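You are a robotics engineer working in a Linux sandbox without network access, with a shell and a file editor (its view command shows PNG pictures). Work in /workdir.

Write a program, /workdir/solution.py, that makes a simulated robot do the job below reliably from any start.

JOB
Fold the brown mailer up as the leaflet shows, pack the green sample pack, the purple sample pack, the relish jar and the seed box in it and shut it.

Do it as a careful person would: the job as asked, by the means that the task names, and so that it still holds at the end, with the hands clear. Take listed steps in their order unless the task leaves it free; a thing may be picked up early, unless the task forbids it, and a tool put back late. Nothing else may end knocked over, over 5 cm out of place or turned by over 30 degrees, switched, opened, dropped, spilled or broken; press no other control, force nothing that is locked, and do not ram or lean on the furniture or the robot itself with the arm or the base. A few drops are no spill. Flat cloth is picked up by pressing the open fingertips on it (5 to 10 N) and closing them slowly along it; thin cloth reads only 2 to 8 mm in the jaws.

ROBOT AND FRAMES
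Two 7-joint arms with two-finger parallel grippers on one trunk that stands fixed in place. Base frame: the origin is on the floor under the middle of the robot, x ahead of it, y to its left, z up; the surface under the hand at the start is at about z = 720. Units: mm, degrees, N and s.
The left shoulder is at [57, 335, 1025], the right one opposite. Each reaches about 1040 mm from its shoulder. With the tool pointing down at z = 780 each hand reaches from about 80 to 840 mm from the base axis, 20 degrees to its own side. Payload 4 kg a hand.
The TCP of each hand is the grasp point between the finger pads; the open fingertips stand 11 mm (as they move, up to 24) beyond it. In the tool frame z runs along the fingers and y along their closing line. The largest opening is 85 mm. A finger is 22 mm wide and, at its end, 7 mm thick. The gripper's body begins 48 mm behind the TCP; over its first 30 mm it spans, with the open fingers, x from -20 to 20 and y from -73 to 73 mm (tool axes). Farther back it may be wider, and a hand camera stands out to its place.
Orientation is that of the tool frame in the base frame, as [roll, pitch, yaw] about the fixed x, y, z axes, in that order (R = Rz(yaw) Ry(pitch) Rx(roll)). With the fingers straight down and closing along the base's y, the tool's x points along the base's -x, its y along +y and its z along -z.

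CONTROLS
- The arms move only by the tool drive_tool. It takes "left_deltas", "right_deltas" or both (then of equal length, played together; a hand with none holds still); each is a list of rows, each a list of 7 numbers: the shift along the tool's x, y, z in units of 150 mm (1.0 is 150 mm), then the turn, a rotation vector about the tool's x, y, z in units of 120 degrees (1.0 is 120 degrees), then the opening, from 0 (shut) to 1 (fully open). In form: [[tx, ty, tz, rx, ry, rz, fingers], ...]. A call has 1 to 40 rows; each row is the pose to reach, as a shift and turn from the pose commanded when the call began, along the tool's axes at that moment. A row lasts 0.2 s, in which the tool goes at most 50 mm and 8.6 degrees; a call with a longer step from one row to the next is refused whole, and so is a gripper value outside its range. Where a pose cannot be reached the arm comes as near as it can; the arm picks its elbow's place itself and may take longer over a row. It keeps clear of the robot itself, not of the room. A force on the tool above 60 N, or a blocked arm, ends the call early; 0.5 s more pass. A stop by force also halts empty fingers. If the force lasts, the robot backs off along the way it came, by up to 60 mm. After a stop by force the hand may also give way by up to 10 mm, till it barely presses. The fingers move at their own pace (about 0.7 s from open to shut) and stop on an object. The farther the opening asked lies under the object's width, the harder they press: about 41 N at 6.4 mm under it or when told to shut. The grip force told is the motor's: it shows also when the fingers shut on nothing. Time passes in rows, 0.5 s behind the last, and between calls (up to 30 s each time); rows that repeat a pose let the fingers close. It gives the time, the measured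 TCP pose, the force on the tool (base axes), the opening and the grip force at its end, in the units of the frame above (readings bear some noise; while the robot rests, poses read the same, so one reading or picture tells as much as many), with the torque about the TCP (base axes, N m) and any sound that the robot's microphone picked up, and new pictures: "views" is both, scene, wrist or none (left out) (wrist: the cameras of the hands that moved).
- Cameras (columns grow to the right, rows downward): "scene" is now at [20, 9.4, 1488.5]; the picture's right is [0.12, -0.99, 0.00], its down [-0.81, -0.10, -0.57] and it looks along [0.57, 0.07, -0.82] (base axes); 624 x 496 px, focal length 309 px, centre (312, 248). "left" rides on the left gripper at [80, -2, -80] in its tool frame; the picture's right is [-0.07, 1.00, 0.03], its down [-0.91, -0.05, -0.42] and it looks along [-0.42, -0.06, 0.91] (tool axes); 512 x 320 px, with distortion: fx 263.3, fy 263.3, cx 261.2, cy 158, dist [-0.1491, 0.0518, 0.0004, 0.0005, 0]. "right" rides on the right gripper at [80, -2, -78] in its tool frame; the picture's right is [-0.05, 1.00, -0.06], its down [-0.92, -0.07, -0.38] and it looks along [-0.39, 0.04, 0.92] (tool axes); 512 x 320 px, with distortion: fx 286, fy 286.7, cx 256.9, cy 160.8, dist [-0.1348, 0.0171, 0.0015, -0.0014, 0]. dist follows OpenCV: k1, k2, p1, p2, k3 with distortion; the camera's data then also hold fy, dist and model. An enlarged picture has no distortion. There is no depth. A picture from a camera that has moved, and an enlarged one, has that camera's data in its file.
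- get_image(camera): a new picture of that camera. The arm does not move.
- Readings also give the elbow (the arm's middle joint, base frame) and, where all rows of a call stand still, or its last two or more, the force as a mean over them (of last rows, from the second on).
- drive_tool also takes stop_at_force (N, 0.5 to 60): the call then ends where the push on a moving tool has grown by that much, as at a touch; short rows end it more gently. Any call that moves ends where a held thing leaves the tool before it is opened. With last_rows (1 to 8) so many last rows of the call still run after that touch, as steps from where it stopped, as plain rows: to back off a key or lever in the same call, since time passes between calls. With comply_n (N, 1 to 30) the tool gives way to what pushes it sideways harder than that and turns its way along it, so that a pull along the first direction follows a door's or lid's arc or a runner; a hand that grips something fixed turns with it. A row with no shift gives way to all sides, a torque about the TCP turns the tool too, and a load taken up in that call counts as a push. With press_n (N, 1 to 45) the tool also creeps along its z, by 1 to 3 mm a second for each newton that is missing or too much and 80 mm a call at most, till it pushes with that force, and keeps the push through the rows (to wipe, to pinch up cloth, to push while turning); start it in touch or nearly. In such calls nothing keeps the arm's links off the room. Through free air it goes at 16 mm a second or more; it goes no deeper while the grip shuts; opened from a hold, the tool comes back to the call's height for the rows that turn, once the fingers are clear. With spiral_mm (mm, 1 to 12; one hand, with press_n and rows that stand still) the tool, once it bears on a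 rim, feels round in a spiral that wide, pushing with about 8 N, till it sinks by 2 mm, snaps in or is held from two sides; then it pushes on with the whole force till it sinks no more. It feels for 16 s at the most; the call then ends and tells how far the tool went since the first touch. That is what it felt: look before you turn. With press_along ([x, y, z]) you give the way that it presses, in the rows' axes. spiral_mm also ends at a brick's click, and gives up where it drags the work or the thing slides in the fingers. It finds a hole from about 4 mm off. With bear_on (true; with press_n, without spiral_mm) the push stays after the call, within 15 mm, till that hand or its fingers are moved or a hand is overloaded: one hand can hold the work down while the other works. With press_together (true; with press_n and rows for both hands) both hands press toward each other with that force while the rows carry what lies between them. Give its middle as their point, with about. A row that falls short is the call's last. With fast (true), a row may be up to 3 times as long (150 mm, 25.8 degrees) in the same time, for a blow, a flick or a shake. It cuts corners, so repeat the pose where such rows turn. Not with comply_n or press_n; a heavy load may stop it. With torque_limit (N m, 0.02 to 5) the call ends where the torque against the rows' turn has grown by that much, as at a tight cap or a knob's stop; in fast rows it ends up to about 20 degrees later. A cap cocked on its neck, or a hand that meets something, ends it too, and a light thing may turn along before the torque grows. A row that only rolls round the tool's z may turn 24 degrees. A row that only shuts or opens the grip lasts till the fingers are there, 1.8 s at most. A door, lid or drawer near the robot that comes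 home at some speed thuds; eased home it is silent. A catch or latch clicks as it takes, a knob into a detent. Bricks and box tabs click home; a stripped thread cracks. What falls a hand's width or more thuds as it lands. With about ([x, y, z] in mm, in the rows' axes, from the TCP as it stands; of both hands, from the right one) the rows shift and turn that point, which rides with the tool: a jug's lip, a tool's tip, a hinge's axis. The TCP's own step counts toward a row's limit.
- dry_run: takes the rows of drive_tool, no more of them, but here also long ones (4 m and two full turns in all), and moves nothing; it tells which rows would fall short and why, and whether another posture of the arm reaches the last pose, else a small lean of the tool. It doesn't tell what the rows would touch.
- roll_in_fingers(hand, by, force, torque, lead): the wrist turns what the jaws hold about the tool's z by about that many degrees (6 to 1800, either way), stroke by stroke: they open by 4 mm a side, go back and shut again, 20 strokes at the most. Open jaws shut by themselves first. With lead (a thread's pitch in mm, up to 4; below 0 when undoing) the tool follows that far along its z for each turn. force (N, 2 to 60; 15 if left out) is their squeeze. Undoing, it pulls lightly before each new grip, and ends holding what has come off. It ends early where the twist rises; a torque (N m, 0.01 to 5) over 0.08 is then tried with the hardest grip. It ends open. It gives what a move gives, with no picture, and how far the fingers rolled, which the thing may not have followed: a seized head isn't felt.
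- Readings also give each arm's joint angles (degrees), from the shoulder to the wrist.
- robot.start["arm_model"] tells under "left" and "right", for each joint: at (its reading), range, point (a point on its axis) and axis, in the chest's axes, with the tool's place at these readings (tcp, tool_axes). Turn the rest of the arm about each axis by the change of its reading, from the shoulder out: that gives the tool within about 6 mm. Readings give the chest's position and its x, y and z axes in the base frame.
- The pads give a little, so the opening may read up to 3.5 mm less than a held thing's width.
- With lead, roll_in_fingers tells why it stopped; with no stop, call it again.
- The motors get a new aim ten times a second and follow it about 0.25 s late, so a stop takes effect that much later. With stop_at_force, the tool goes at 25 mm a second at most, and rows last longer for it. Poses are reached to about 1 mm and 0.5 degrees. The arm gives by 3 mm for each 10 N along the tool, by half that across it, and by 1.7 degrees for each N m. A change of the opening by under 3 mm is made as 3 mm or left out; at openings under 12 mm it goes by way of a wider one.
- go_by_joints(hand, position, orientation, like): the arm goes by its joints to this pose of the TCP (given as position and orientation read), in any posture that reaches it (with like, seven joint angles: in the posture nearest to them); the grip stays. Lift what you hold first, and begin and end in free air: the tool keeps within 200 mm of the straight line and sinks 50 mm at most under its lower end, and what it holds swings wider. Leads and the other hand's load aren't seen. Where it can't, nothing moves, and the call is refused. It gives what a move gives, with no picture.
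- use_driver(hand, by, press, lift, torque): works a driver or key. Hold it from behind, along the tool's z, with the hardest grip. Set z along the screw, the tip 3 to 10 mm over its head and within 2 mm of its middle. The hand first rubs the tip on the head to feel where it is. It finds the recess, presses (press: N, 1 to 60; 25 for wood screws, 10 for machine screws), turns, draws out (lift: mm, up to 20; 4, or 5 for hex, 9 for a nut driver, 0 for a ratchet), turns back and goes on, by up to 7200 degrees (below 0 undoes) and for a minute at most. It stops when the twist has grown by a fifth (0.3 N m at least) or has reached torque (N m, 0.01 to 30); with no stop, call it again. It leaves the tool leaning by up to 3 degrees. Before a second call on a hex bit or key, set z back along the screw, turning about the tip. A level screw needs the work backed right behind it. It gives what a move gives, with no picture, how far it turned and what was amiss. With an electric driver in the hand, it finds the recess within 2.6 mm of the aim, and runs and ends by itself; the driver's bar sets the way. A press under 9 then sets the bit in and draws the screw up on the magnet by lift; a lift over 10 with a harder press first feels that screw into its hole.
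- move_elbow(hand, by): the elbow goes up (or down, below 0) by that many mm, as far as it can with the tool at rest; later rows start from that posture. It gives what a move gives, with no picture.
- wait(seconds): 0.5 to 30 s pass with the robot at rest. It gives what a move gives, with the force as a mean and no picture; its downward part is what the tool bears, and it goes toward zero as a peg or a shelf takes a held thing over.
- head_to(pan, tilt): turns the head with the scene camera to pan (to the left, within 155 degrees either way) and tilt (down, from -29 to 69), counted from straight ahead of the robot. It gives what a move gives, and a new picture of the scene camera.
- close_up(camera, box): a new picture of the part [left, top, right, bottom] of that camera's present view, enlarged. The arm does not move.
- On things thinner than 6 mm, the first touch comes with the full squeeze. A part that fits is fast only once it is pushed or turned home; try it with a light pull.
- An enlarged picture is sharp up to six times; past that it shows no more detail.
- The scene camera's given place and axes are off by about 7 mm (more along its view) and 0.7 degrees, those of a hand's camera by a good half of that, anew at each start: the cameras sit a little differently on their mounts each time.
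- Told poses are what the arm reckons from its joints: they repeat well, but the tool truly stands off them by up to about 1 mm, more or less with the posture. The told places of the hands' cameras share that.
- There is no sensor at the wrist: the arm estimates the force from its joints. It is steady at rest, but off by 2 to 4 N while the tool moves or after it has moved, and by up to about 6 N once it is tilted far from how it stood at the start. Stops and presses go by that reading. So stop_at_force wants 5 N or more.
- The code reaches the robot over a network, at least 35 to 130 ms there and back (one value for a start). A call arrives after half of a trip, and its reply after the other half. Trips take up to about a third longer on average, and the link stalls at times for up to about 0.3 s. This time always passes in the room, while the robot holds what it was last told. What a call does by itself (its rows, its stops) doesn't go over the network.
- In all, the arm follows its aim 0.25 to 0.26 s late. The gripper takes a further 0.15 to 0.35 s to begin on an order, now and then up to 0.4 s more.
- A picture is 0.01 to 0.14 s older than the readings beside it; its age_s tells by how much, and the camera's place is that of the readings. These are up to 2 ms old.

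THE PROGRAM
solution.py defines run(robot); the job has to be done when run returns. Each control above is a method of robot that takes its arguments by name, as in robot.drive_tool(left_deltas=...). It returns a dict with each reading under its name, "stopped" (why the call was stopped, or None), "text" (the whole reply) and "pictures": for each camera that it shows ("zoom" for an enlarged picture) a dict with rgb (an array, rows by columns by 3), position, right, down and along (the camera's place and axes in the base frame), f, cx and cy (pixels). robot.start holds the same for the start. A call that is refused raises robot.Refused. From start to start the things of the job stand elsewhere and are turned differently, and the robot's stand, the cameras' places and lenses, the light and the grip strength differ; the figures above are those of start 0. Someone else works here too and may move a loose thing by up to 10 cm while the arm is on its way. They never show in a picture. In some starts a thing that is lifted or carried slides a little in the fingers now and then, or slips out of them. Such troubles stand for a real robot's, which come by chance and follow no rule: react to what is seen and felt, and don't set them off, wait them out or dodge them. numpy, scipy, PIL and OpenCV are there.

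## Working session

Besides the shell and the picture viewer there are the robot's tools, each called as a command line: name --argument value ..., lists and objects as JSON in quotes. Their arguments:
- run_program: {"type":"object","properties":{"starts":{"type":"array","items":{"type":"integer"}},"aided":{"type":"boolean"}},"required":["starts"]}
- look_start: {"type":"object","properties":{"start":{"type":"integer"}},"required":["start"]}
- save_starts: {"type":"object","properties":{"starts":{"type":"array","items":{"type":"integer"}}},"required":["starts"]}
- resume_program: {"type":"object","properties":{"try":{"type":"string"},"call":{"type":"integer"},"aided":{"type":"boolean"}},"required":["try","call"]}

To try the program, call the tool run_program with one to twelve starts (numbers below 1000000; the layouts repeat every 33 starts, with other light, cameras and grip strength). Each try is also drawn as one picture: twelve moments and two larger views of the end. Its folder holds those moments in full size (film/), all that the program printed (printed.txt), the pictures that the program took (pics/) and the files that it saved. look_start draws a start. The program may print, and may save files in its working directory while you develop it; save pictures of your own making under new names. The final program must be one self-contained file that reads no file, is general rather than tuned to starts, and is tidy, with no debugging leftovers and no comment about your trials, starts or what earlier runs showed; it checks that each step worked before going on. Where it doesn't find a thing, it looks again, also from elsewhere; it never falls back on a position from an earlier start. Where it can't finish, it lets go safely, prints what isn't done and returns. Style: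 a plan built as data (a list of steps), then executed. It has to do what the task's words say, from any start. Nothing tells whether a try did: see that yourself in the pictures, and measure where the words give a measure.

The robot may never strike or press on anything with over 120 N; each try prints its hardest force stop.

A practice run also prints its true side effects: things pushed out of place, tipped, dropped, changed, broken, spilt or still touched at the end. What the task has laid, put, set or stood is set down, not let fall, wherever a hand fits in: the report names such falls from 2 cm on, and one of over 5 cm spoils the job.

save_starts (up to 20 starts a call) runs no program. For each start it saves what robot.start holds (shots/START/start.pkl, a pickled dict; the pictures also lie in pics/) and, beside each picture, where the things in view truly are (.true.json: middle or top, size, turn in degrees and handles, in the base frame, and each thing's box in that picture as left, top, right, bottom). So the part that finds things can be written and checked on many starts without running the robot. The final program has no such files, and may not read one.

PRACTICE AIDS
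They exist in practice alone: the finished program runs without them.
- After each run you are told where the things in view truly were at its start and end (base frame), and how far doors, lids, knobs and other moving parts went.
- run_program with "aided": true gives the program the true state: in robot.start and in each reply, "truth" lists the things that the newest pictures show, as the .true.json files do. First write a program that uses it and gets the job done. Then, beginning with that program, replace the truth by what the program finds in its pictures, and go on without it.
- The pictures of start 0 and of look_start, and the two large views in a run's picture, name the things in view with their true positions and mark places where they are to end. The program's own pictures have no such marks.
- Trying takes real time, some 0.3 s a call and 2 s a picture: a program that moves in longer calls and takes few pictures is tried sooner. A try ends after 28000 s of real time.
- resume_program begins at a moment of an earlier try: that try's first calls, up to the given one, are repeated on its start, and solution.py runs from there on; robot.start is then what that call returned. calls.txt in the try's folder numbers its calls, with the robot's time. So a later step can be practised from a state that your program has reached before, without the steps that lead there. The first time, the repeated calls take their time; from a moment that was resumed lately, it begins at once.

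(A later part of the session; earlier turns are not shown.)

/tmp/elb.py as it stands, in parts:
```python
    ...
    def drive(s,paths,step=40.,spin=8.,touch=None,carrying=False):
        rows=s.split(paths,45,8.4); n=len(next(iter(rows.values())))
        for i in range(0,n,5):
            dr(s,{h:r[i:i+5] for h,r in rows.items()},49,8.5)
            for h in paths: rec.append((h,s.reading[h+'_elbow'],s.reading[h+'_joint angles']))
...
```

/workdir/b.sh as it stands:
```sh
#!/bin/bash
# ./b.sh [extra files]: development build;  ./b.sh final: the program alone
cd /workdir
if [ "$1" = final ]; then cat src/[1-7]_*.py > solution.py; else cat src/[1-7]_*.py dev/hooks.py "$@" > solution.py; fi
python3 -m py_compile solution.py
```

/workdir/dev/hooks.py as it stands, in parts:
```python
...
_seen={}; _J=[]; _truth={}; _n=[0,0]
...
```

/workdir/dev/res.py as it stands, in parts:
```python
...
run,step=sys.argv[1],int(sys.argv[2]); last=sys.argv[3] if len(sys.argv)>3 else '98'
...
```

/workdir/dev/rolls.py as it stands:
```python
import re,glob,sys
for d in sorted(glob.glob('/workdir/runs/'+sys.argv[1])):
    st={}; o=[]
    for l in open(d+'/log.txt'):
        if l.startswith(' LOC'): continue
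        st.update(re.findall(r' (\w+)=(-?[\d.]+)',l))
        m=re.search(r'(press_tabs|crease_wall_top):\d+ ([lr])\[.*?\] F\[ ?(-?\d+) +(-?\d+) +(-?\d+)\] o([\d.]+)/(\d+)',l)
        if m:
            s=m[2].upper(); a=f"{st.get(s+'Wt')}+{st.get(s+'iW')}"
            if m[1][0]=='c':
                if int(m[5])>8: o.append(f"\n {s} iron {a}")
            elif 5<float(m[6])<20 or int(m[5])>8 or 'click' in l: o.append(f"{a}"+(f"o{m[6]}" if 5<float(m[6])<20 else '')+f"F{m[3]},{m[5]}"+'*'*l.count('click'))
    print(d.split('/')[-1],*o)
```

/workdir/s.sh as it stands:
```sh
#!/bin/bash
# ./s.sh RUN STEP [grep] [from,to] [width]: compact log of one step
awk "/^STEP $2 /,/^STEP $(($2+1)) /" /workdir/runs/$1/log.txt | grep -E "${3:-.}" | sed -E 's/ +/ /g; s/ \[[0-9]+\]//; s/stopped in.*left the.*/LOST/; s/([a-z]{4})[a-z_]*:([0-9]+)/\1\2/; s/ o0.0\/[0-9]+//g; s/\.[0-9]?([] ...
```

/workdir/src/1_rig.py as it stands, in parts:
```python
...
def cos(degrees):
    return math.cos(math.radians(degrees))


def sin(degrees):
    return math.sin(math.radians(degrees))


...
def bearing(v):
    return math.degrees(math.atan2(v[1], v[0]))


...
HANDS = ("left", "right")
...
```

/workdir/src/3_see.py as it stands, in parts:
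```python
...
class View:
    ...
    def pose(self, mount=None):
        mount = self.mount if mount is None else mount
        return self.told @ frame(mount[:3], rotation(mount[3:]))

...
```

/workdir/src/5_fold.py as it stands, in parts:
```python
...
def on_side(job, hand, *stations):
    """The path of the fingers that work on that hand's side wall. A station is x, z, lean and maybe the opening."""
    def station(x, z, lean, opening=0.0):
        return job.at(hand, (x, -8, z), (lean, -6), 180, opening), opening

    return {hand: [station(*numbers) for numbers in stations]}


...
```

View /tmp/m.png

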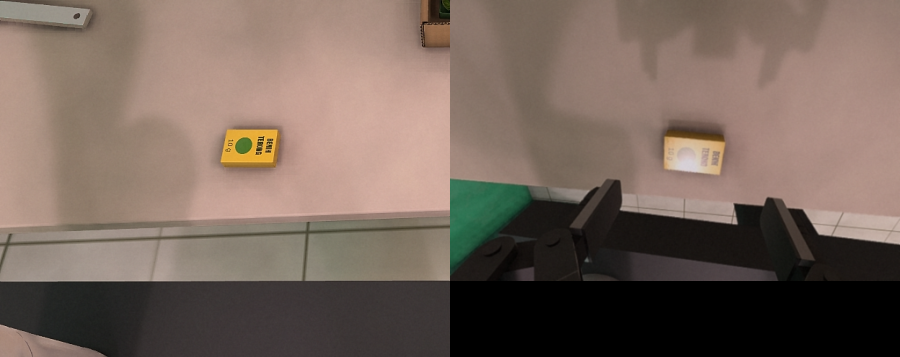

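```bash
cd /workdir && grep -h "set_down.*as much\|set_down.*force on the tool" runs/04[139]_*/log.txt | sed -E 's/ +/ /g' | cut -c1-120 | head -20; ./s.sh 049_start11 17 'crea|lead|pres|SAY|LOC' 1,40 130
```

```text
 #401 [803] set_down:1331 l[0.6 -36.1 68.1] F[-1 0 -2] o61.7/10 see[482,-20,782]y1t2 stopped in row 5 (left hand): the f
 #337 [697] set_down:1331 r[0.1 -37.9 12.6] F[1 -1 4] o60.5/9 see[487,-71,729]y179t0 stopped in row 18 (right hand): the
 #344 [693] set_down:1350 r[0.9 -37.9 12.3] F[0 2 0] o56.3/11 see[462,-72,739]y-179t0 stopped in row 18 (right hand): th
 #328 [678] set_down:1350 r[-0. -37.2 15.7] F[0 -2 2] o60.8/11 see[468,-30,741]y180t4 stopped in row 18 (right hand): th
 #77 [123] set_down:1350 l[302.5 226.9 9.2] F[1 0 0] o37.2/9 see[329,289,723]y-30t0 stopped in row 3 (left hand): the fo
 #319 [628] set_down:1381 r[-0.6 30.2 29.9] F[-1 0 3] o44.0/20 M=513,-24,722y-91t0 sam[533,24,739]y-95t0 sam[532,-71,738
 #283 [564] set_down:1381 r[-29.7 18.4 22.5] F[0 -1 0] o32.7/11 M=545,86,718y-105t0 sam[508,-40,735]y91t2 stopped in row
 #314 [630] set_down:1381 r[-1.2 28.2 32.1] F[0 2 1] o46.4/18 M=513,36,716y-90t0 sam[527,86,734]y87t0 sam[527,-16,735]y9
 #268 crea1063 r[235 -8 45] F[2 1 -1] M=489,-70,730y-89t0
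 #269 crea1064 r[102 -8 70 ] F[2 1 -1] M=492,-69,731y-89t0 RiW=19 RWt=3 RoW=89
 #270 crea1065 r[88 -6 61] F[6 1 18] M=492,-68,730y-88t0 RWt=89 RoW=91 fW=90 RfE=105 RbE=106
 #271 crea1066 RWt=90
 #272 crea1067 r[170 -8 85] F[0 1 -1] M=492,-68,730y-89t0 RiW=21 RWt=49 RlidWg=4 RoW=51
 #276 lead1083 r[150 -7 89] F[0 0 -1] o55.6/0 RWt=49 RoW=50
 #277 lead1083 r[78 -6 49] F[3 3 1] o55.2/1 M=490,-70,730y-90t0 RWt=62 RiW=27 RoW=91 RfE=94 fW=90
 #278 lead1083 r[89 -6 28 ] F[4 2 7] o40.0/2 RiW=48 RWt=99 RfE=93 RbE=93
 #279 lead1083 r[93 -6 28] F[2 3 2] o32.4/3 RiW=58
 #280 lead1083 r[96 -6 29] F[0 4 2] o26.8/9 M=490,-71,730y-90t0 RWt=84 RiW=80
 #281 lead1083 r[99 -7 30] F[0 4 3] o21.6/10 RWt=71 RiW=101
 #282 lead1083 r[101 -7 31 ] F[0 4 3] o17.2/6 RWt=69 RiW=110 RoW=90 RfE=91 RbE=91
 #283 lead1083 r[94 -8 29] F[0 1 0] o18.9/1 RWt=73 RiW=91 RoW=89 RfE=89 RbE=89
 #284 pres1097 r[95 -7 30 ] F[3 2 1] o13.7/16 M=490,-70,730y-90t0 RWt=71 RiW=101 RoW=90 RfE=90 RbE=90
 #285 pres1101 r[93 -7 30] F[-1 0 0] o30.0/1 RWt=72 RiW=80 RoW=88 RfE=89 RbE=89
 #286 pres1102 r[94 -14 78] F[0 0 0] o29.6/0 M=490,-71,730y-90t0 RiW=57 RWt=55 RoW=52
SAY Trying to roll the right inner wall in: the inner wall does not close on the ears
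 LOC [ 0 0 -0] edge0.96 RoW=54(52)
 LOC [ 0 0 -0] edge1.00 RoW=53(52) RWt=78(55) RiW=32(56)
 #304 crea1063 r[234 -8 44] F[1 2 0] RWt=55 RiW=56
 #305 crea1064 r[103 -7 68] F[0 2 0] M=490,-72,730y-90t0
 #306 crea1065 r[88 -7 61] F[4 -2 20] M=491,-72,730y-90t0 RiW=67 RWt=52 fW=90 RfE=91 RoW=56 RbE=91
 #307 crea1066 RiW=68 RfE=96 RoW=57 RbE=95
 #308 crea1067 r[169 -8 84] F[2 1 0] RiW=57 RoW=52
 #312 lead1083 r[150 -8 89] F[0 0 0] o55.6/0 M=491,-72,731y-90t0 RiW=56
 #313 lead1083 r[78 -7 50 ] F[4 4 0] o55.2/2 M=491,-72,730y-90t0 RoW=90 RfE=94 RbE=90 fW=90
 #314 lead1083 r[89 -6 27] F[-1 0 2] o38.7/1 M=491,-71,730y-90t0 RiW=75 RWt=74 RfE=93 RbE=91 LOST
 #315 lead1083 r[89 -6 27] F[2 1 5] o39.3/2 M=491,-72,730y-90t0 RWt=75
 #316 lead1083 r[94 -7 27] F[3 1 3] o30.8/3 M=490,-71,730y-90t0 RWt=76 RiW=85
 #317 lead1083 r[97 -7 28] F[2 1 3] o24.8/4 M=490,-72,730y-90t0 RiW=92
 #318 lead1083 r[99 -7 29] F[1 1 0] o20.4/6 RWt=69 RiW=105 RoW=91 RfE=92 RbE=92
 #319 lead1083 r[101 -7 29] F[1 2 1] o16.8/5 RWt=70 RiW=110 RoW=90 RfE=90 RbE=90
 #320 lead1083 r[95 -7 29] F[1 1 1] o17.9/0 M=491,-72,730y-90t0 RWt=76 RiW=103
 #321 pres1097 r[96 -7 29] F[3 3 1] o9.6/14 M=491,-70,730y-89t0 RWt=78 RiW=102
 #322 pres1100 r[96 -7 29] F[6 -3 27] o9.6/14 RWt=79 RiW=101
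 #323 pres1101 r[97 -7 31 ] F[1 1 -1] o29.6/0 M=491,-72,730y-89t0 RWt=80 RiW=100 heard: click, click
 #324 pres1102 r[95 -15 79] F[-1 1 0] o29.6/0 RlidWg=6
 #325 pres1105 r[95 -8 72] F[0 0 0] 
 #326 pres1108 r[93 -8 60] F[4 -6 39] RWt=94 RiW=86
 #327 pres1109 r[95 -8 70] F[0 1 0] M=491,-72,730y-90t0 RWt=93
```

```bash
cd /workdir && ./s.sh 049_start14 16 'crea|lead|pres|SAY|LOC|let_go' 1,32 130; python3 dev/rolls.py '049*' | tr -d '\n' | sed 's/049_/\n/g' | cut -c1-330
```

```text
 #213 crea1063 l[-234 -8 45] F[1 0 0] bW=90
 #214 crea1064 l[-103 -8 69] F[1 1 -1] LoW=88
 #215 crea1065 l[-86 -6 61] F[-2 0 18] M=510,-23,713y-91t0 LWt=83 LoW=91 LfE=104 LbE=103
 #216 crea1066 LWt=84 LiW=30 LfE=103 LbE=102
 #217 crea1067 l[-170 -8 85] F[1 1 0] M=509,-21,713y-91t0 LWt=46 LoW=50 LfE=93
 #221 lead1083 l[-150 -8 90] F[2 1 -2] o55.2/0 
 #222 lead1083 l[-76 -8 50 ] F[2 1 0] o55.2/0 LWt=56 LiW=36 LoW=89
 #223 lead1083 l[-88 -8 26] F[0 0 2] o38.0/1 M=509,-21,713y-90t0 LiW=58 LWt=93 LoW=90 LfE=91
 #224 lead1083 l[-93 -8 27] F[2 0 -2] o30.4/6 M=509,-21,713y-91t0 LWt=91 LiW=70 LfE=90
 #225 lead1083 l[-96 -8 28] F[0 0 -1] o21.6/5 LWt=71 LiW=102 LfE=91
 #226 lead1083 l[-99 -7 29] F[0 0 -2] o17.2/3 LWt=70 LiW=110 LfE=90
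 #227 lead1083 l[-99 -8 30] F[4 -1 -3] o16.4/10 M=509,-21,713y-90t0 LWt=67 LiW=113
 #228 lead1083 l[-94 -8 30] F[3 1 -2] o18.8/1 M=509,-20,713y-90t0 LWt=70 LiW=98 LoW=89 LfE=89 LbE=89
 #229 pres1097 l[-95 -7 30] F[0 1 0] o10.0/21 M=509,-21,713y-91t0 LWt=69 LiW=109 LoW=90 LfE=90 LbE=90
 #230 pres1100 l[-95 -7 29] F[-6 -3 23] o9.2/18 LWt=70 LiW=111
 #231 pres1101 l[-95 -7 30] F[2 0 0] o30.4/0 LiW=109
 #232 pres1102 l[-95 -15 79] F[-1 0 -1] o30.4/0 LWt=69
 #233 pres1105 l[-95 -8 71] F[-1 0 0] M=509,-20,713y-90t0
 #234 pres1108 l[-92 -8 63 ] F[-4 -7 35] M=509,-21,713y-90t0
 #235 pres1109 l[-94 -7 70 ] F[0 0 -1] LWt=70
 #236 pres1110 l[-110 -25 110] F[1 0 0] 
 LOC [-0 0 -0] edge0.97 LoW=91(90)
SAY Trying to roll the left inner wall in: stopped in row 5 (left hand): the force on the tool passed its limit at 62 N (the readi
 #250 let_go:1529 l[-88 -11 63] F[0 0 1] o26.4/0 LiW=71 LWt=49 LfE=93 LbE=90
 #251 let_go:1530 l[-89 -19 130] F[1 -1 -1] o26.4/0 M=509,-20,713y-90t0 LiW=63 LWt=50
 #252 let_go:1531 l[-88 -19 238] F[1 0 0] o26.4/0 M=509,-21,713y-90t0 bW=87
 #253 let_go:1529 r[41 -55 25 ] F[0 2 3] o26.0/0 
 #254 let_go:1530 r[75 -57 85] F[1 3 0] o26.0/0 
 #255 let_go:1531 r[76 -57 239] F[0 2 2] o26.0/0 
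 LOC [-0 -0 -0] edge0.91 LoW=52(53)
 LOC [-0 -0 -0] edge0.98 LoW=52(53) LWt=44(50) LiW=73(63)
 #268 crea1063 l[-235 -8 44] F[2 0 0] LoW=51

start1  L iron 87+19 76+104o9.6F-1,3 80+100o9.6F-6,24** 94+86F-4,37  R iron 88+23 80+101o9.6F1,-1 80+101o9.6F5,23 94+86F4,37
start10  L iron 87+17 78+103o9.5F2,1 80+101o9.5F-1,24** 94+86F-2,33  R iron 90+15 78+102o9.5F3,-1 80+101o9.5F6,22** 94+86F5,33
start11  L iron 81+28 76+104o9.6F-2,2 81+100o9.6F-6,20** 94+86F-6,33  R iron 89+19 71+101o13.7F3,1  R iron 52+67 78+102o9.6F3,1 79+101o9.6F6,27 80+100F1,-1** 94+86F4,39
start12  L iron 71+25 76+104o9.7F-4,1 76+105o9.7F-9,24 94+86F-6,34**  R iron 89+18 80+100o9.7F4,-1 80+100o9.7F8,21 94+86F3,36
start13  L iron 86+21 77+104o9.6F-1,0 80+100o9.6F-5,22** 94+86F-3,32  R iron 91+20 77+103o9.6F1,-2 80+100o9.6F5,22** 94+86F4,34
start14  L iron 83+31 69+109o10.0F0,0 70+111o9.2F-6,23 69+109F-4,35  L iron 52+69 69+111o9.2F0,0 69+111o9.2F-6,21 70+109F-7,43  L iron 50+70 73+107o9.6F-2,0 73+107o9.6F-7,23 94+86F-8,43**  R iron 93+22 80+100o9.6F3,2 80+100o9.6F7,26 94+86F4,33
start15  L iron 84+22 76+104o9.5F-3,-3 80+101o9.5F-7,19** 94+86F-4,32  R iron 98+23 81+99o9.5F2,2 81+99o9.5F5,25 94+86F6,36
start16  L iron 86+19 78+103o9.5F-5,0 78+102o9.5F-9,23 95+85F5,20**  R iron 92+15 81+100o9.5F2,0 81+99o9.5F6,24 94+86F4,37
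start19  L iron 86+20 75+105o9.6F-2,1 75+105o9.6F-6,23 94+87F-5,33**  R iron 91+20 81+100o9.6F2,2 81+100o9.6F4,27 94+86F5,37
start21  L iron 86+22 78+102o9.7F0,0 80+100o9.7F-4,22** 94+86F-5,34  R iron 90+16 79+102o9.7F3,-2 80+100o9.7F6,16** 94+86F5,32
start22  L iron 84+25 80+101o9.6F-2,2** 80+101o9.6F-6,24 94+86F-6,34  R iron 93+8 79+101o9.6F2,0 80+101o9.6F6,26** 94+86F3,39
start5  L iron 82+28 76+105o9.6F0,1 76+105o9.6F-5,24 94+87F-6,32**  R iron 90+22 81+99o9.6F3,0 81+99o9.6F6,25 94+86F5,32
```

```bash
cd /workdir && ls -t dev | head -30 | tr '\n' ' '; grep -l states.pkl dev/*.py; cat dev/resume.py 2>/dev/null; ./s.sh 049_start14 16 . 33,44 130
```

```text
seek.py ev3.py ev6.py x_pack.py ev4.py chroma2.py chroma.py grips.py ev5.py rolls.py ov.py fake.py sum.py hooks.py ed.py res.py pics.py smoke.py col.py off2.py off.py see.py ev.py core.py survey_x.py x.py tops.py lid.py fold.py dbg.py dev/hooks.py
dev/res.py
 #237 fron905 r[42 -55 25] F[-2 1 2] o2.8/33 M=506,-21,714y-91t1 fW=90
 #238 fron906 r[42 -56 25] F[-2 0 2] o26.0/0 M=506,-21,713y-90t0 RoW=40
 #239 fron907 r[42 -106 130] F[-1 1 3] o26.0/0 
 #240 go_home260 lJ[-62,16,-79,93,16,84,91] rJ[-62,23,-88,92,23,87,82] 
 #243 loca714 pic33 
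 LOC [-0 0 -0] edge0.97 LoW=91(90)
 #244 fron899 r[42 -61 25] F[1 0 4] o26.0/0 bW=89
 #245 fron900 r[42 -56 25] F[0 0 3] o2.8/33 
 #246 fron903 r[42 -56 25] F[3 -4 20] o2.8/33 
 #247 roll1120 r[41 -57 25 ] F[4 -2 22] o3.2/33 fW=88
 #248 roll1126 l[-95 -15 77] F[1 0 0] o24.0/0 M=507,-21,713y-90t0 LiW=63 LWt=50 LfE=89 LoW=52 LbE=89
 #249 roll1127 l[-86 -12 62] F[0 -2 7] o10.0/0 M=509,-21,713y-90t0 LiW=78 fW=87 LfE=95 LWt=43 LoW=53 LbE=92 stopped in row 5 (left
```

```bash
cd /workdir && cat dev/res.py; for r in 041_start26 041_start3 041_start68 049_start14 049_start11; do echo $r $(grep -E "press_tabs.*o(9|1[0-3])\.[0-9]/" runs/$r/log.txt | awk '{print $1}' | tr '\n' ' '); done
```

```text
"""python3 dev/res.py RUN STEP [LAST]: development build that begins at that step; prints the call to resume from"""
import sys,pickle,zlib,base64,os
run,step=sys.argv[1],int(sys.argv[2]); last=sys.argv[3] if len(sys.argv)>3 else '98'
with open(f'/workdir/runs/{run}/states.pkl','rb') as f:
    while True:
        e=pickle.load(f)
        if e[0]==step: break
blob=base64.b85encode(zlib.compress(pickle.dumps(e)))
open('/tmp/res.py','w').write(f'''
def run(robot):
    e=pickle.loads(__import__('zlib').decompress(__import__('base64').b85decode({blob!r})))
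    class R:
        start={{**robot.wait(seconds=0.5),'pictures':{{c:{{'rgb':np.zeros(s)}} for c,s in dict(scene=(496,624,3),left=(320,512,3),right=(320,512,3)).items()}}}}
        def __getattr__(s,k): return getattr(robot,k)
    job=Job(R()); _J.append(job); _n[1]=e[1]+1; job.__dict__.update(e[2]); job.things={{n:Thing(*t) for n,t in e[3].items()}}
    job.map=TableMap.__new__(TableMap); job.map.grid=table_grid((620,0,job.table),(440,640),5.0); job.map.room=e[4]['room'].astype(float); job.map.clutter=e[4]['clutter'].astype(float)
    job.rig.aim=dict(HOME); job.whole_scene=job.view('scene')
    first=[s.what for s in PLAN].index(e[5]) if len(e)>5 else e[0]
    for step in PLAN[first:{last}+1]:
        if not carry_out(job,step): let_go(job); print('STOPPED at',step.what); return
''')
os.system('cd /workdir; ./b.sh /tmp/res.py '+' '.join(sys.argv[4:])); print('resume',run,'call',e[1])
041_start26 #225 #226 #261 #262 #281 #282
041_start3 #234 #235 #270 #271
041_start68 #226 #227 #263 #264
049_start14 #229 #230 #284 #285 #323 #324 #361 #362
049_start11 #247 #248 #284 #321 #322
```

```bash
cd /workdir && cat > dev/x_tab.py <<'EOF'

def experiment(job, hand):
    rig = job.rig
    rig.aim = {h: rig.pose(h) for h in HANDS}
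    rig.aim[hand], rig.jaws[hand] = on_side(job, hand, (95, 30, 0, 18))[hand][0]
    rig.drive(on_side(job, hand, (94.8, 30, 0, 6)))
    rig.drive(on_side(job, hand, (94.8, 18, 0, 6)), step=4)
    rig.drive(on_side(job, hand, (94.8, 30, 0, 20)))
    rig.drive(on_side(job, hand, (98, 36, 0, 20)))
    for x in (102, 104, 106):
        rig.drive(on_side(job, hand, (x, 36, 0, 20)), step=4)
    for z in (30, 24, 18, 12):
        rig.drive(on_side(job, hand, (106, z, 0, 20)), step=4)
    rig.drive(on_side(job, hand, (95, 12, 0, 20)), step=4)
    raise SystemExit
def carry_out(job, step):
    try: experiment(job, step.act[1])
    except SystemExit: pass
    return True
EOF
python3 dev/res.py 049_start14 16 16 dev/x_tab.py
```

```text
resume 049_start14 call 205
```

resume_program --try "049_start14" --call 228 --aided true

```text
start 14: the program ran to its end; ended at 485 s after 14 calls; force stops 0; side effects: sample box front is still touched; sample box left inner is still touched; picture: runs/050_start14/film.png
truly, at the start (base frame, mm): brown mailer middle [488.0, 245.0, 713.0], turned -178.0 degrees; sample pack middle [777.0, 160.0, 727.0], turned -12.0 degrees; brown mailer inside top [489.0, 241.0, 714.0], turned -178.0 degrees; sample pack middle [776.0, -231.0, 727.0], turned 0.0 degrees; relish jar middle [567.0, 423.0, 727.0], turned 28.0 degrees; seed box middle [664.0, -338.0, 719.0], turned 75.0 degrees; brown mailer front wall middle [485.0, 330.0, 713.0], turned to 0.0 degrees (shut 90.0, open 0.0); brown mailer right front ear middle [366.0, 325.0, 713.0], turned to -0.0 degrees (shut 90.0, open 0.0); brown mailer right outer wall middle [361.0, 240.0, 713.0], turned to -0.0 degrees (shut 90.0, open 0.0); brown mailer tuck flap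 middle [498.0, -5.0, 713.0], turned to -0.0 degrees (shut 90.0, open 0.0); brown mailer right wall top middle [329.0, 239.0, 713.0], turned to -0.0 degrees (shut 90.0, open 0.0); brown mailer back wall middle [492.0, 159.0, 713.0], turned to -0.0 degrees (shut 90.0, open 0.0); brown mailer left front ear middle [605.0, 334.0, 713.0], turned to -0.0 degrees (shut 90.0, open 0.0); brown mailer right inner wall middle [297.0, 238.0, 713.0], turned to -0.0 degrees (shut 90.0, open 0.0); brown mailer right back ear middle [372.0, 157.0, 713.0], turned to 0.0 degrees (shut 90.0, open 0.0); brown mailer left outer wall middle [616.0, 250.0, 713.0], turned to -0.0 degrees (shut 90.0, open 0.0)
truly, at the end (base frame, mm): brown mailer middle [509.0, -19.0, 713.0], turned -90.0 degrees; sample pack middle [809.0, 276.0, 727.0], turned -60.0 degrees; brown mailer inside top [513.0, -19.0, 714.0], turned -90.0 degrees; sample pack middle [795.0, -250.0, 727.0], turned 30.0 degrees; relish jar middle [510.0, 454.0, 727.0], turned -92.0 degrees; seed box middle [664.0, -338.0, 719.0], turned 75.0 degrees; brown mailer left inner wall middle [509.0, 71.0, 745.0], turned to 104.9 degrees (shut 90.0, open 0.0); brown mailer left outer wall middle [509.0, 80.0, 742.0], turned to 89.6 degrees (shut 90.0, open 0.0); brown mailer left front ear middle [476.0, 77.0, 742.0], turned to 89.5 degrees (shut 90.0, open 0.0); brown mailer left wall top middle [509.0, 77.0, 772.0], turned to 70.2 degrees (shut 90.0, open 0.0); brown mailer left back ear middle [542.0, 76.0, 741.0], turned to 89.5 degrees (shut 90.0, open 0.0); brown mailer right front ear middle [475.0, -112.0, 742.0], turned to 93.0 degrees (shut 90.0, open 0.0); brown mailer front wall middle [451.0, -18.0, 741.0], turned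 to 86.7 degrees (shut 90.0, open 0.0); brown mailer right outer wall middle [508.0, -139.0, 732.0], turned to 40.5 degrees (shut 90.0, open 0.0); brown mailer right back ear middle [540.0, -113.0, 741.0], turned to 90.9 degrees (shut 90.0, open 0.0); brown mailer left lid wing middle [567.0, 89.0, 826.0], turned to 0.7 degrees (shut 90.0, open 0.0)
truly, parts that move: brown mailer front wall turns from 90 (shut) to 0 (open) degrees: 0 at the start, 0 to 154.7 on the way, 86.7 at the end; brown mailer right front ear turns from 90 (shut) to 0 (open) degrees: -0 at the start, -58 to 172 on the way, 93 at the end; brown mailer right outer wall turns from 90 (shut) to 0 (open) degrees: -0 at the start, -0.1 to 85.1 on the way, 40.5 at the end; brown mailer tuck flap turns from 90 (shut) to 0 (open) degrees: -0 at the start, -0 to 71.9 on the way, 33.8 at the end; brown mailer right wall top turns from 90 (shut) to 0 (open) degrees: -0 at the start, -0 to 8 on the way, 1.3 at the end; brown mailer back wall turns from 90 (shut) to 0 (open) degrees: -0 at the start, -0 to 152.6 on the way, 90.1 at the end; brown mailer left front ear turns from 90 (shut) to 0 (open) degrees: -0 at the start, -58 to 172 on the way, 89.5 at the end; brown mailer right inner wall turns from 90 (shut) to 0 (open) degrees: -0 at the start, -0 to 69.1 on the way, 32.1 at the end
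```

```bash
cd /workdir && cat > x.sh <<'EOF'
#!/bin/bash
# ./x.sh [grep] [from,to]: compact log of the newest run
f=$(ls -d /workdir/runs/[0-9]* | tail -1)/log.txt
grep -E "${1:-.}" $f | sed -E 's/ +/ /g; s/ \[[0-9]+\]//; s/stopped in.*left the.*/LOST/; s/([a-z]{4})[a-z_]*:([0-9]+)/\1/; s/ o0.0\/[0-9]+//g; s/\.[0-9]?([] ])/\1/g' | sed -n "${2:-1,60}p" | cut -c1-${3:-130}
EOF
chmod +x x.sh; ./x.sh
```

```text
 #207 run:1653 pic1 M=509,-20,713y-90t0 LWt=73 LiW=95 LoW=89 LfE=89 RfE=93 LbE=89 fW=87 RoW=41 LlidWg=1 RbE=91 sam[809,276,727]y-6
 #208 expe l[-94 -7 30] F[1 0 0] o12.4/23 M=509,-20,713y-91t0 LWt=71 LiW=103 LoW=90 LfE=90 LbE=90
 #209 expe l[-94 -7 29] F[-3 -5 22] o12.4/23 M=509,-21,713y-91t0 LWt=70 LiW=105
 #210 expe l[-94 -8 30] F[2 0 -1] o20.4/1 LWt=71 LiW=95 LoW=89 LfE=89 LbE=89
 #211 expe l[-96 -8 34] F[3 0 -2] o20.8/1 M=509,-20,713y-90t0 LWt=70 LiW=99
 #212 expe l[-100 -8 35] F[5 0 -3] o20.8/3 M=509,-20,713y-90t1 LiW=105 LoW=90 LfE=90 LbE=90
 #213 expe l[-100 -9 35] F[6 0 -3] o21.2/2 M=509,-20,714y-90t1
 #214 expe l[-101 -9 35] F[7 0 -3] o21.2/4 M=509,-19,714y-90t1
 #215 expe l[-102 -9 33] F[6 -2 5] o20.8/3 M=509,-18,713y-90t0
 #216 expe l[-101 -7 28] F[6 0 6] o21.2/3 
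 #217 expe l[-101 -7 24] F[7 0 7] o21.2/4 
 #218 expe l[-100 -7 18] F[8 -1 7] o21.2/4 
 #219 expe l[-95 -8 12 ] F[1 0 0] o20.4/0 M=509,-19,713y-90t0
```

```bash
cd /workdir && cat > dev/x_tab0.py <<'EOF'

_changes0=changes
def changes(truth):
    s=_changes0(truth); H=_seen.get('H')
    if not H: return s
    a,b,c=(_truth.get(H+k,0) for k in ('oW','Wt','iW'))
    return f"{a:.1f}+{b:.1f}+{c:.1f}. tab{98.2+58.1*cos(a)+6.8*cos(a+b)+58*cos(a+b+c):.1f},{1.5+58.1*sin(a)+6.8*sin(a+b)+59*sin(a+b+c):.1f}."
def carry_out(job, step):
    hand=step.act[1]; _seen['H']=hand[0].upper(); rig=job.rig
    rig.aim = {h: rig.pose(h) for h in HANDS}
    rig.aim[hand], rig.jaws[hand] = on_side(job, hand, (95, 30, 0, 18))[hand][0]
    def astride(inner, outer):
        (x, z), (dx, dz) = np.add(inner, outer) / 2, np.subtract(outer, inner)
        return x, z, -bearing((dx, dz)), math.hypot(dx, dz)
    def scooping(inner, slope):
        across = np.array([cos(slope), sin(slope)])
        return astride(inner, inner + np.subtract((100, 60), inner) @ across * across)
    def lead(*stations, **pace):
        job.rig.drive(on_side(job, hand, *stations), **pace)
    experiment(job, hand, lead, astride, scooping)
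    return True
EOF
cat > dev/x_tab.py <<'EOF'

def experiment(job, hand, lead, astride, scooping):
    for inner in ((86, 25.5), (91, 27.5), (94.5, 28)):
        lead(scooping(inner, 16), step=5, spin=4)
    lead(astride((96, 28), (114, 30)), step=5, spin=4)
    lead(astride((96, 28), (114, 28)), step=5, spin=4)
    for z in (22, 16, 10):
        lead(astride((96, z), (114, z)), step=4)
    lead((94.8, 14, 0, 6))
    lead((94.8, 14, 0, 20))
EOF
python3 dev/res.py 049_start14 16 16 dev/x_tab0.py dev/x_tab.py
```

```text
resume 049_start14 call 205
```

resume_program --try "049_start14" --call 228 --aided true

```text
start 14: the program ran to its end; ended at 486 s after 13 calls; force stops 0; side effects: sample box front is still touched; picture: runs/051_start14/film.png
truly, at the start (base frame, mm): brown mailer middle [488.0, 245.0, 713.0], turned -178.0 degrees; sample pack middle [777.0, 160.0, 727.0], turned -12.0 degrees; brown mailer inside top [489.0, 241.0, 714.0], turned -178.0 degrees; sample pack middle [776.0, -231.0, 727.0], turned 0.0 degrees; relish jar middle [567.0, 423.0, 727.0], turned 28.0 degrees; seed box middle [664.0, -338.0, 719.0], turned 75.0 degrees; brown mailer front wall middle [485.0, 330.0, 713.0], turned to 0.0 degrees (shut 90.0, open 0.0); brown mailer right front ear middle [366.0, 325.0, 713.0], turned to -0.0 degrees (shut 90.0, open 0.0); brown mailer right outer wall middle [361.0, 240.0, 713.0], turned to -0.0 degrees (shut 90.0, open 0.0); brown mailer tuck flap middle [498.0, -5.0, 713.0], turned to -0.0 degrees (shut 90.0, open 0.0); brown mailer right wall top middle [329.0, 239.0, 713.0], turned to -0.0 degrees (shut 90.0, open 0.0); brown mailer back wall middle [492.0, 159.0, 713.0], turned to -0.0 degrees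 (shut 90.0, open 0.0); brown mailer left front ear middle [605.0, 334.0, 713.0], turned to -0.0 degrees (shut 90.0, open 0.0); brown mailer right inner wall middle [297.0, 238.0, 713.0], turned to -0.0 degrees (shut 90.0, open 0.0); brown mailer right back ear middle [372.0, 157.0, 713.0], turned to 0.0 degrees (shut 90.0, open 0.0); brown mailer left outer wall middle [616.0, 250.0, 713.0], turned to -0.0 degrees (shut 90.0, open 0.0)
truly, at the end (base frame, mm): brown mailer middle [509.0, -20.0, 713.0], turned -91.0 degrees; sample pack middle [809.0, 276.0, 727.0], turned -60.0 degrees; brown mailer inside top [513.0, -20.0, 715.0], turned -91.0 degrees; sample pack middle [795.0, -250.0, 727.0], turned 30.0 degrees; relish jar middle [510.0, 454.0, 727.0], turned -92.0 degrees; brown mailer left inner wall middle [509.0, 71.0, 744.0], turned to 98.4 degrees (shut 90.0, open 0.0); brown mailer left outer wall middle [509.0, 78.0, 742.0], turned to 89.6 degrees (shut 90.0, open 0.0); brown mailer left front ear middle [477.0, 75.0, 742.0], turned to 89.5 degrees (shut 90.0, open 0.0); brown mailer left wall top middle [509.0, 75.0, 772.0], turned to 80.8 degrees (shut 90.0, open 0.0); brown mailer right front ear middle [475.0, -114.0, 742.0], turned to 93.0 degrees (shut 90.0, open 0.0); brown mailer front wall middle [451.0, -20.0, 741.0], turned to 87.6 degrees (shut 90.0, open 0.0); brown mailer right outer wall middle [508.0, -141.0, 732.0], turned to 40.5 degrees (shut 90.0, open 0.0); brown mailer right back ear middle [540.0, -115.0, 742.0], turned to 90.9 degrees (shut 90.0, open 0.0); brown mailer left lid wing middle [566.0, 88.0, 828.0], turned to 0.7 degrees (shut 90.0, open 0.0); brown mailer back wall middle [566.0, -21.0, 743.0], turned to 88.8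 degrees (shut 90.0, open 0.0); brown mailer lid middle [565.0, -21.0, 827.0], turned to 1.2 degrees (shut 90.0, open 0.0)
truly, parts that move: brown mailer front wall turns from 90 (shut) to 0 (open) degrees: 0 at the start, 0 to 87.6 on the way, 87.6 at the end; brown mailer right front ear turns from 90 (shut) to 0 (open) degrees: -0 at the start, -0 to 93 on the way, 93 at the end; brown mailer right outer wall turns from 90 (shut) to 0 (open) degrees: -0 at the start, -0 to 40.5 on the way, 40.5 at the end; brown mailer tuck flap turns from 90 (shut) to 0 (open) degrees: -0 at the start, -0 to -0 on the way, -0 at the end; brown mailer right wall top turns from 90 (shut) to 0 (open) degrees: -0 at the start, -0 to -0 on the way, -0 at the end; brown mailer back wall turns from 90 (shut) to 0 (open) degrees: -0 at the start, -0 to 88.9 on the way, 88.8 at the end; brown mailer left front ear turns from 90 (shut) to 0 (open) degrees: -0 at the start, -0 to 90 on the way, 89.5 at the end; brown mailer right inner wall turns from 90 (shut) to 0 (open) degrees: -0 at the start, -0 to -0 on the way, -0 at the end
```

```bash
cd /workdir && ./x.sh
```

```text
 #207 run:1653 pic1 M=509,-20,713y-90t0 LWt=73 LiW=95 LoW=89 LfE=89 RfE=93 fW=87 RoW=41 LlidWg=1 RbE=91 bW=89 lid=1 sam[809,276,72
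 #208 lead l[-96 -7 30 ] F[0 1 3] o23.2/4 90.4+73.1+97.1 tab81.8,3.3.
 #209 lead l[-99 -7 30] F[1 0 0] o16.8/5 90.4+69.6+110.4 tab91.8,2.9 LOST
 #210 lead l[-99 -7 30] F[1 0 2] o16.8/5 90.4+69.9+110.2 tab91.9,2.9.
 #211 lead l[-100 -8 30] F[3 -1 4] o16.4/10 90.4+69.6+110.4 tab91.8,2.9.
 #212 lead l[-102 -8 29] F[5 0 0] o18.4/2 89.8+73.1+107.1 tab91.9,2.6.
 #213 lead l[-102 -8 28 ] F[5 0 -1] o18.4/2 89.8+75.2+105.1 tab91.9,2.4.
 #214 lead l[-102 -8 24 ] F[5 1 3] o18.4/2 89.7+80.5+99.9 tab91.9,1.8 heard: click, click
 #215 lead l[-102 -8 18] F[6 0 4] o18.4/2 89.7+80.8+99.6 tab91.9,1.7.
 #216 lead l[-102 -8 12] F[6 -1 5] o18.4/2 89.6+81.1+99.3 tab91.9,1.7.
 #217 lead l[-95 -7 13] F[0 2 -1] o9.2/24 89.7+81.1+99.3 tab91.9,1.7.
 #218 lead l[-94 -8 13] F[1 1 -1] o20.4/0 89.6+80.8+98.4 tab90.7,1.7.
```

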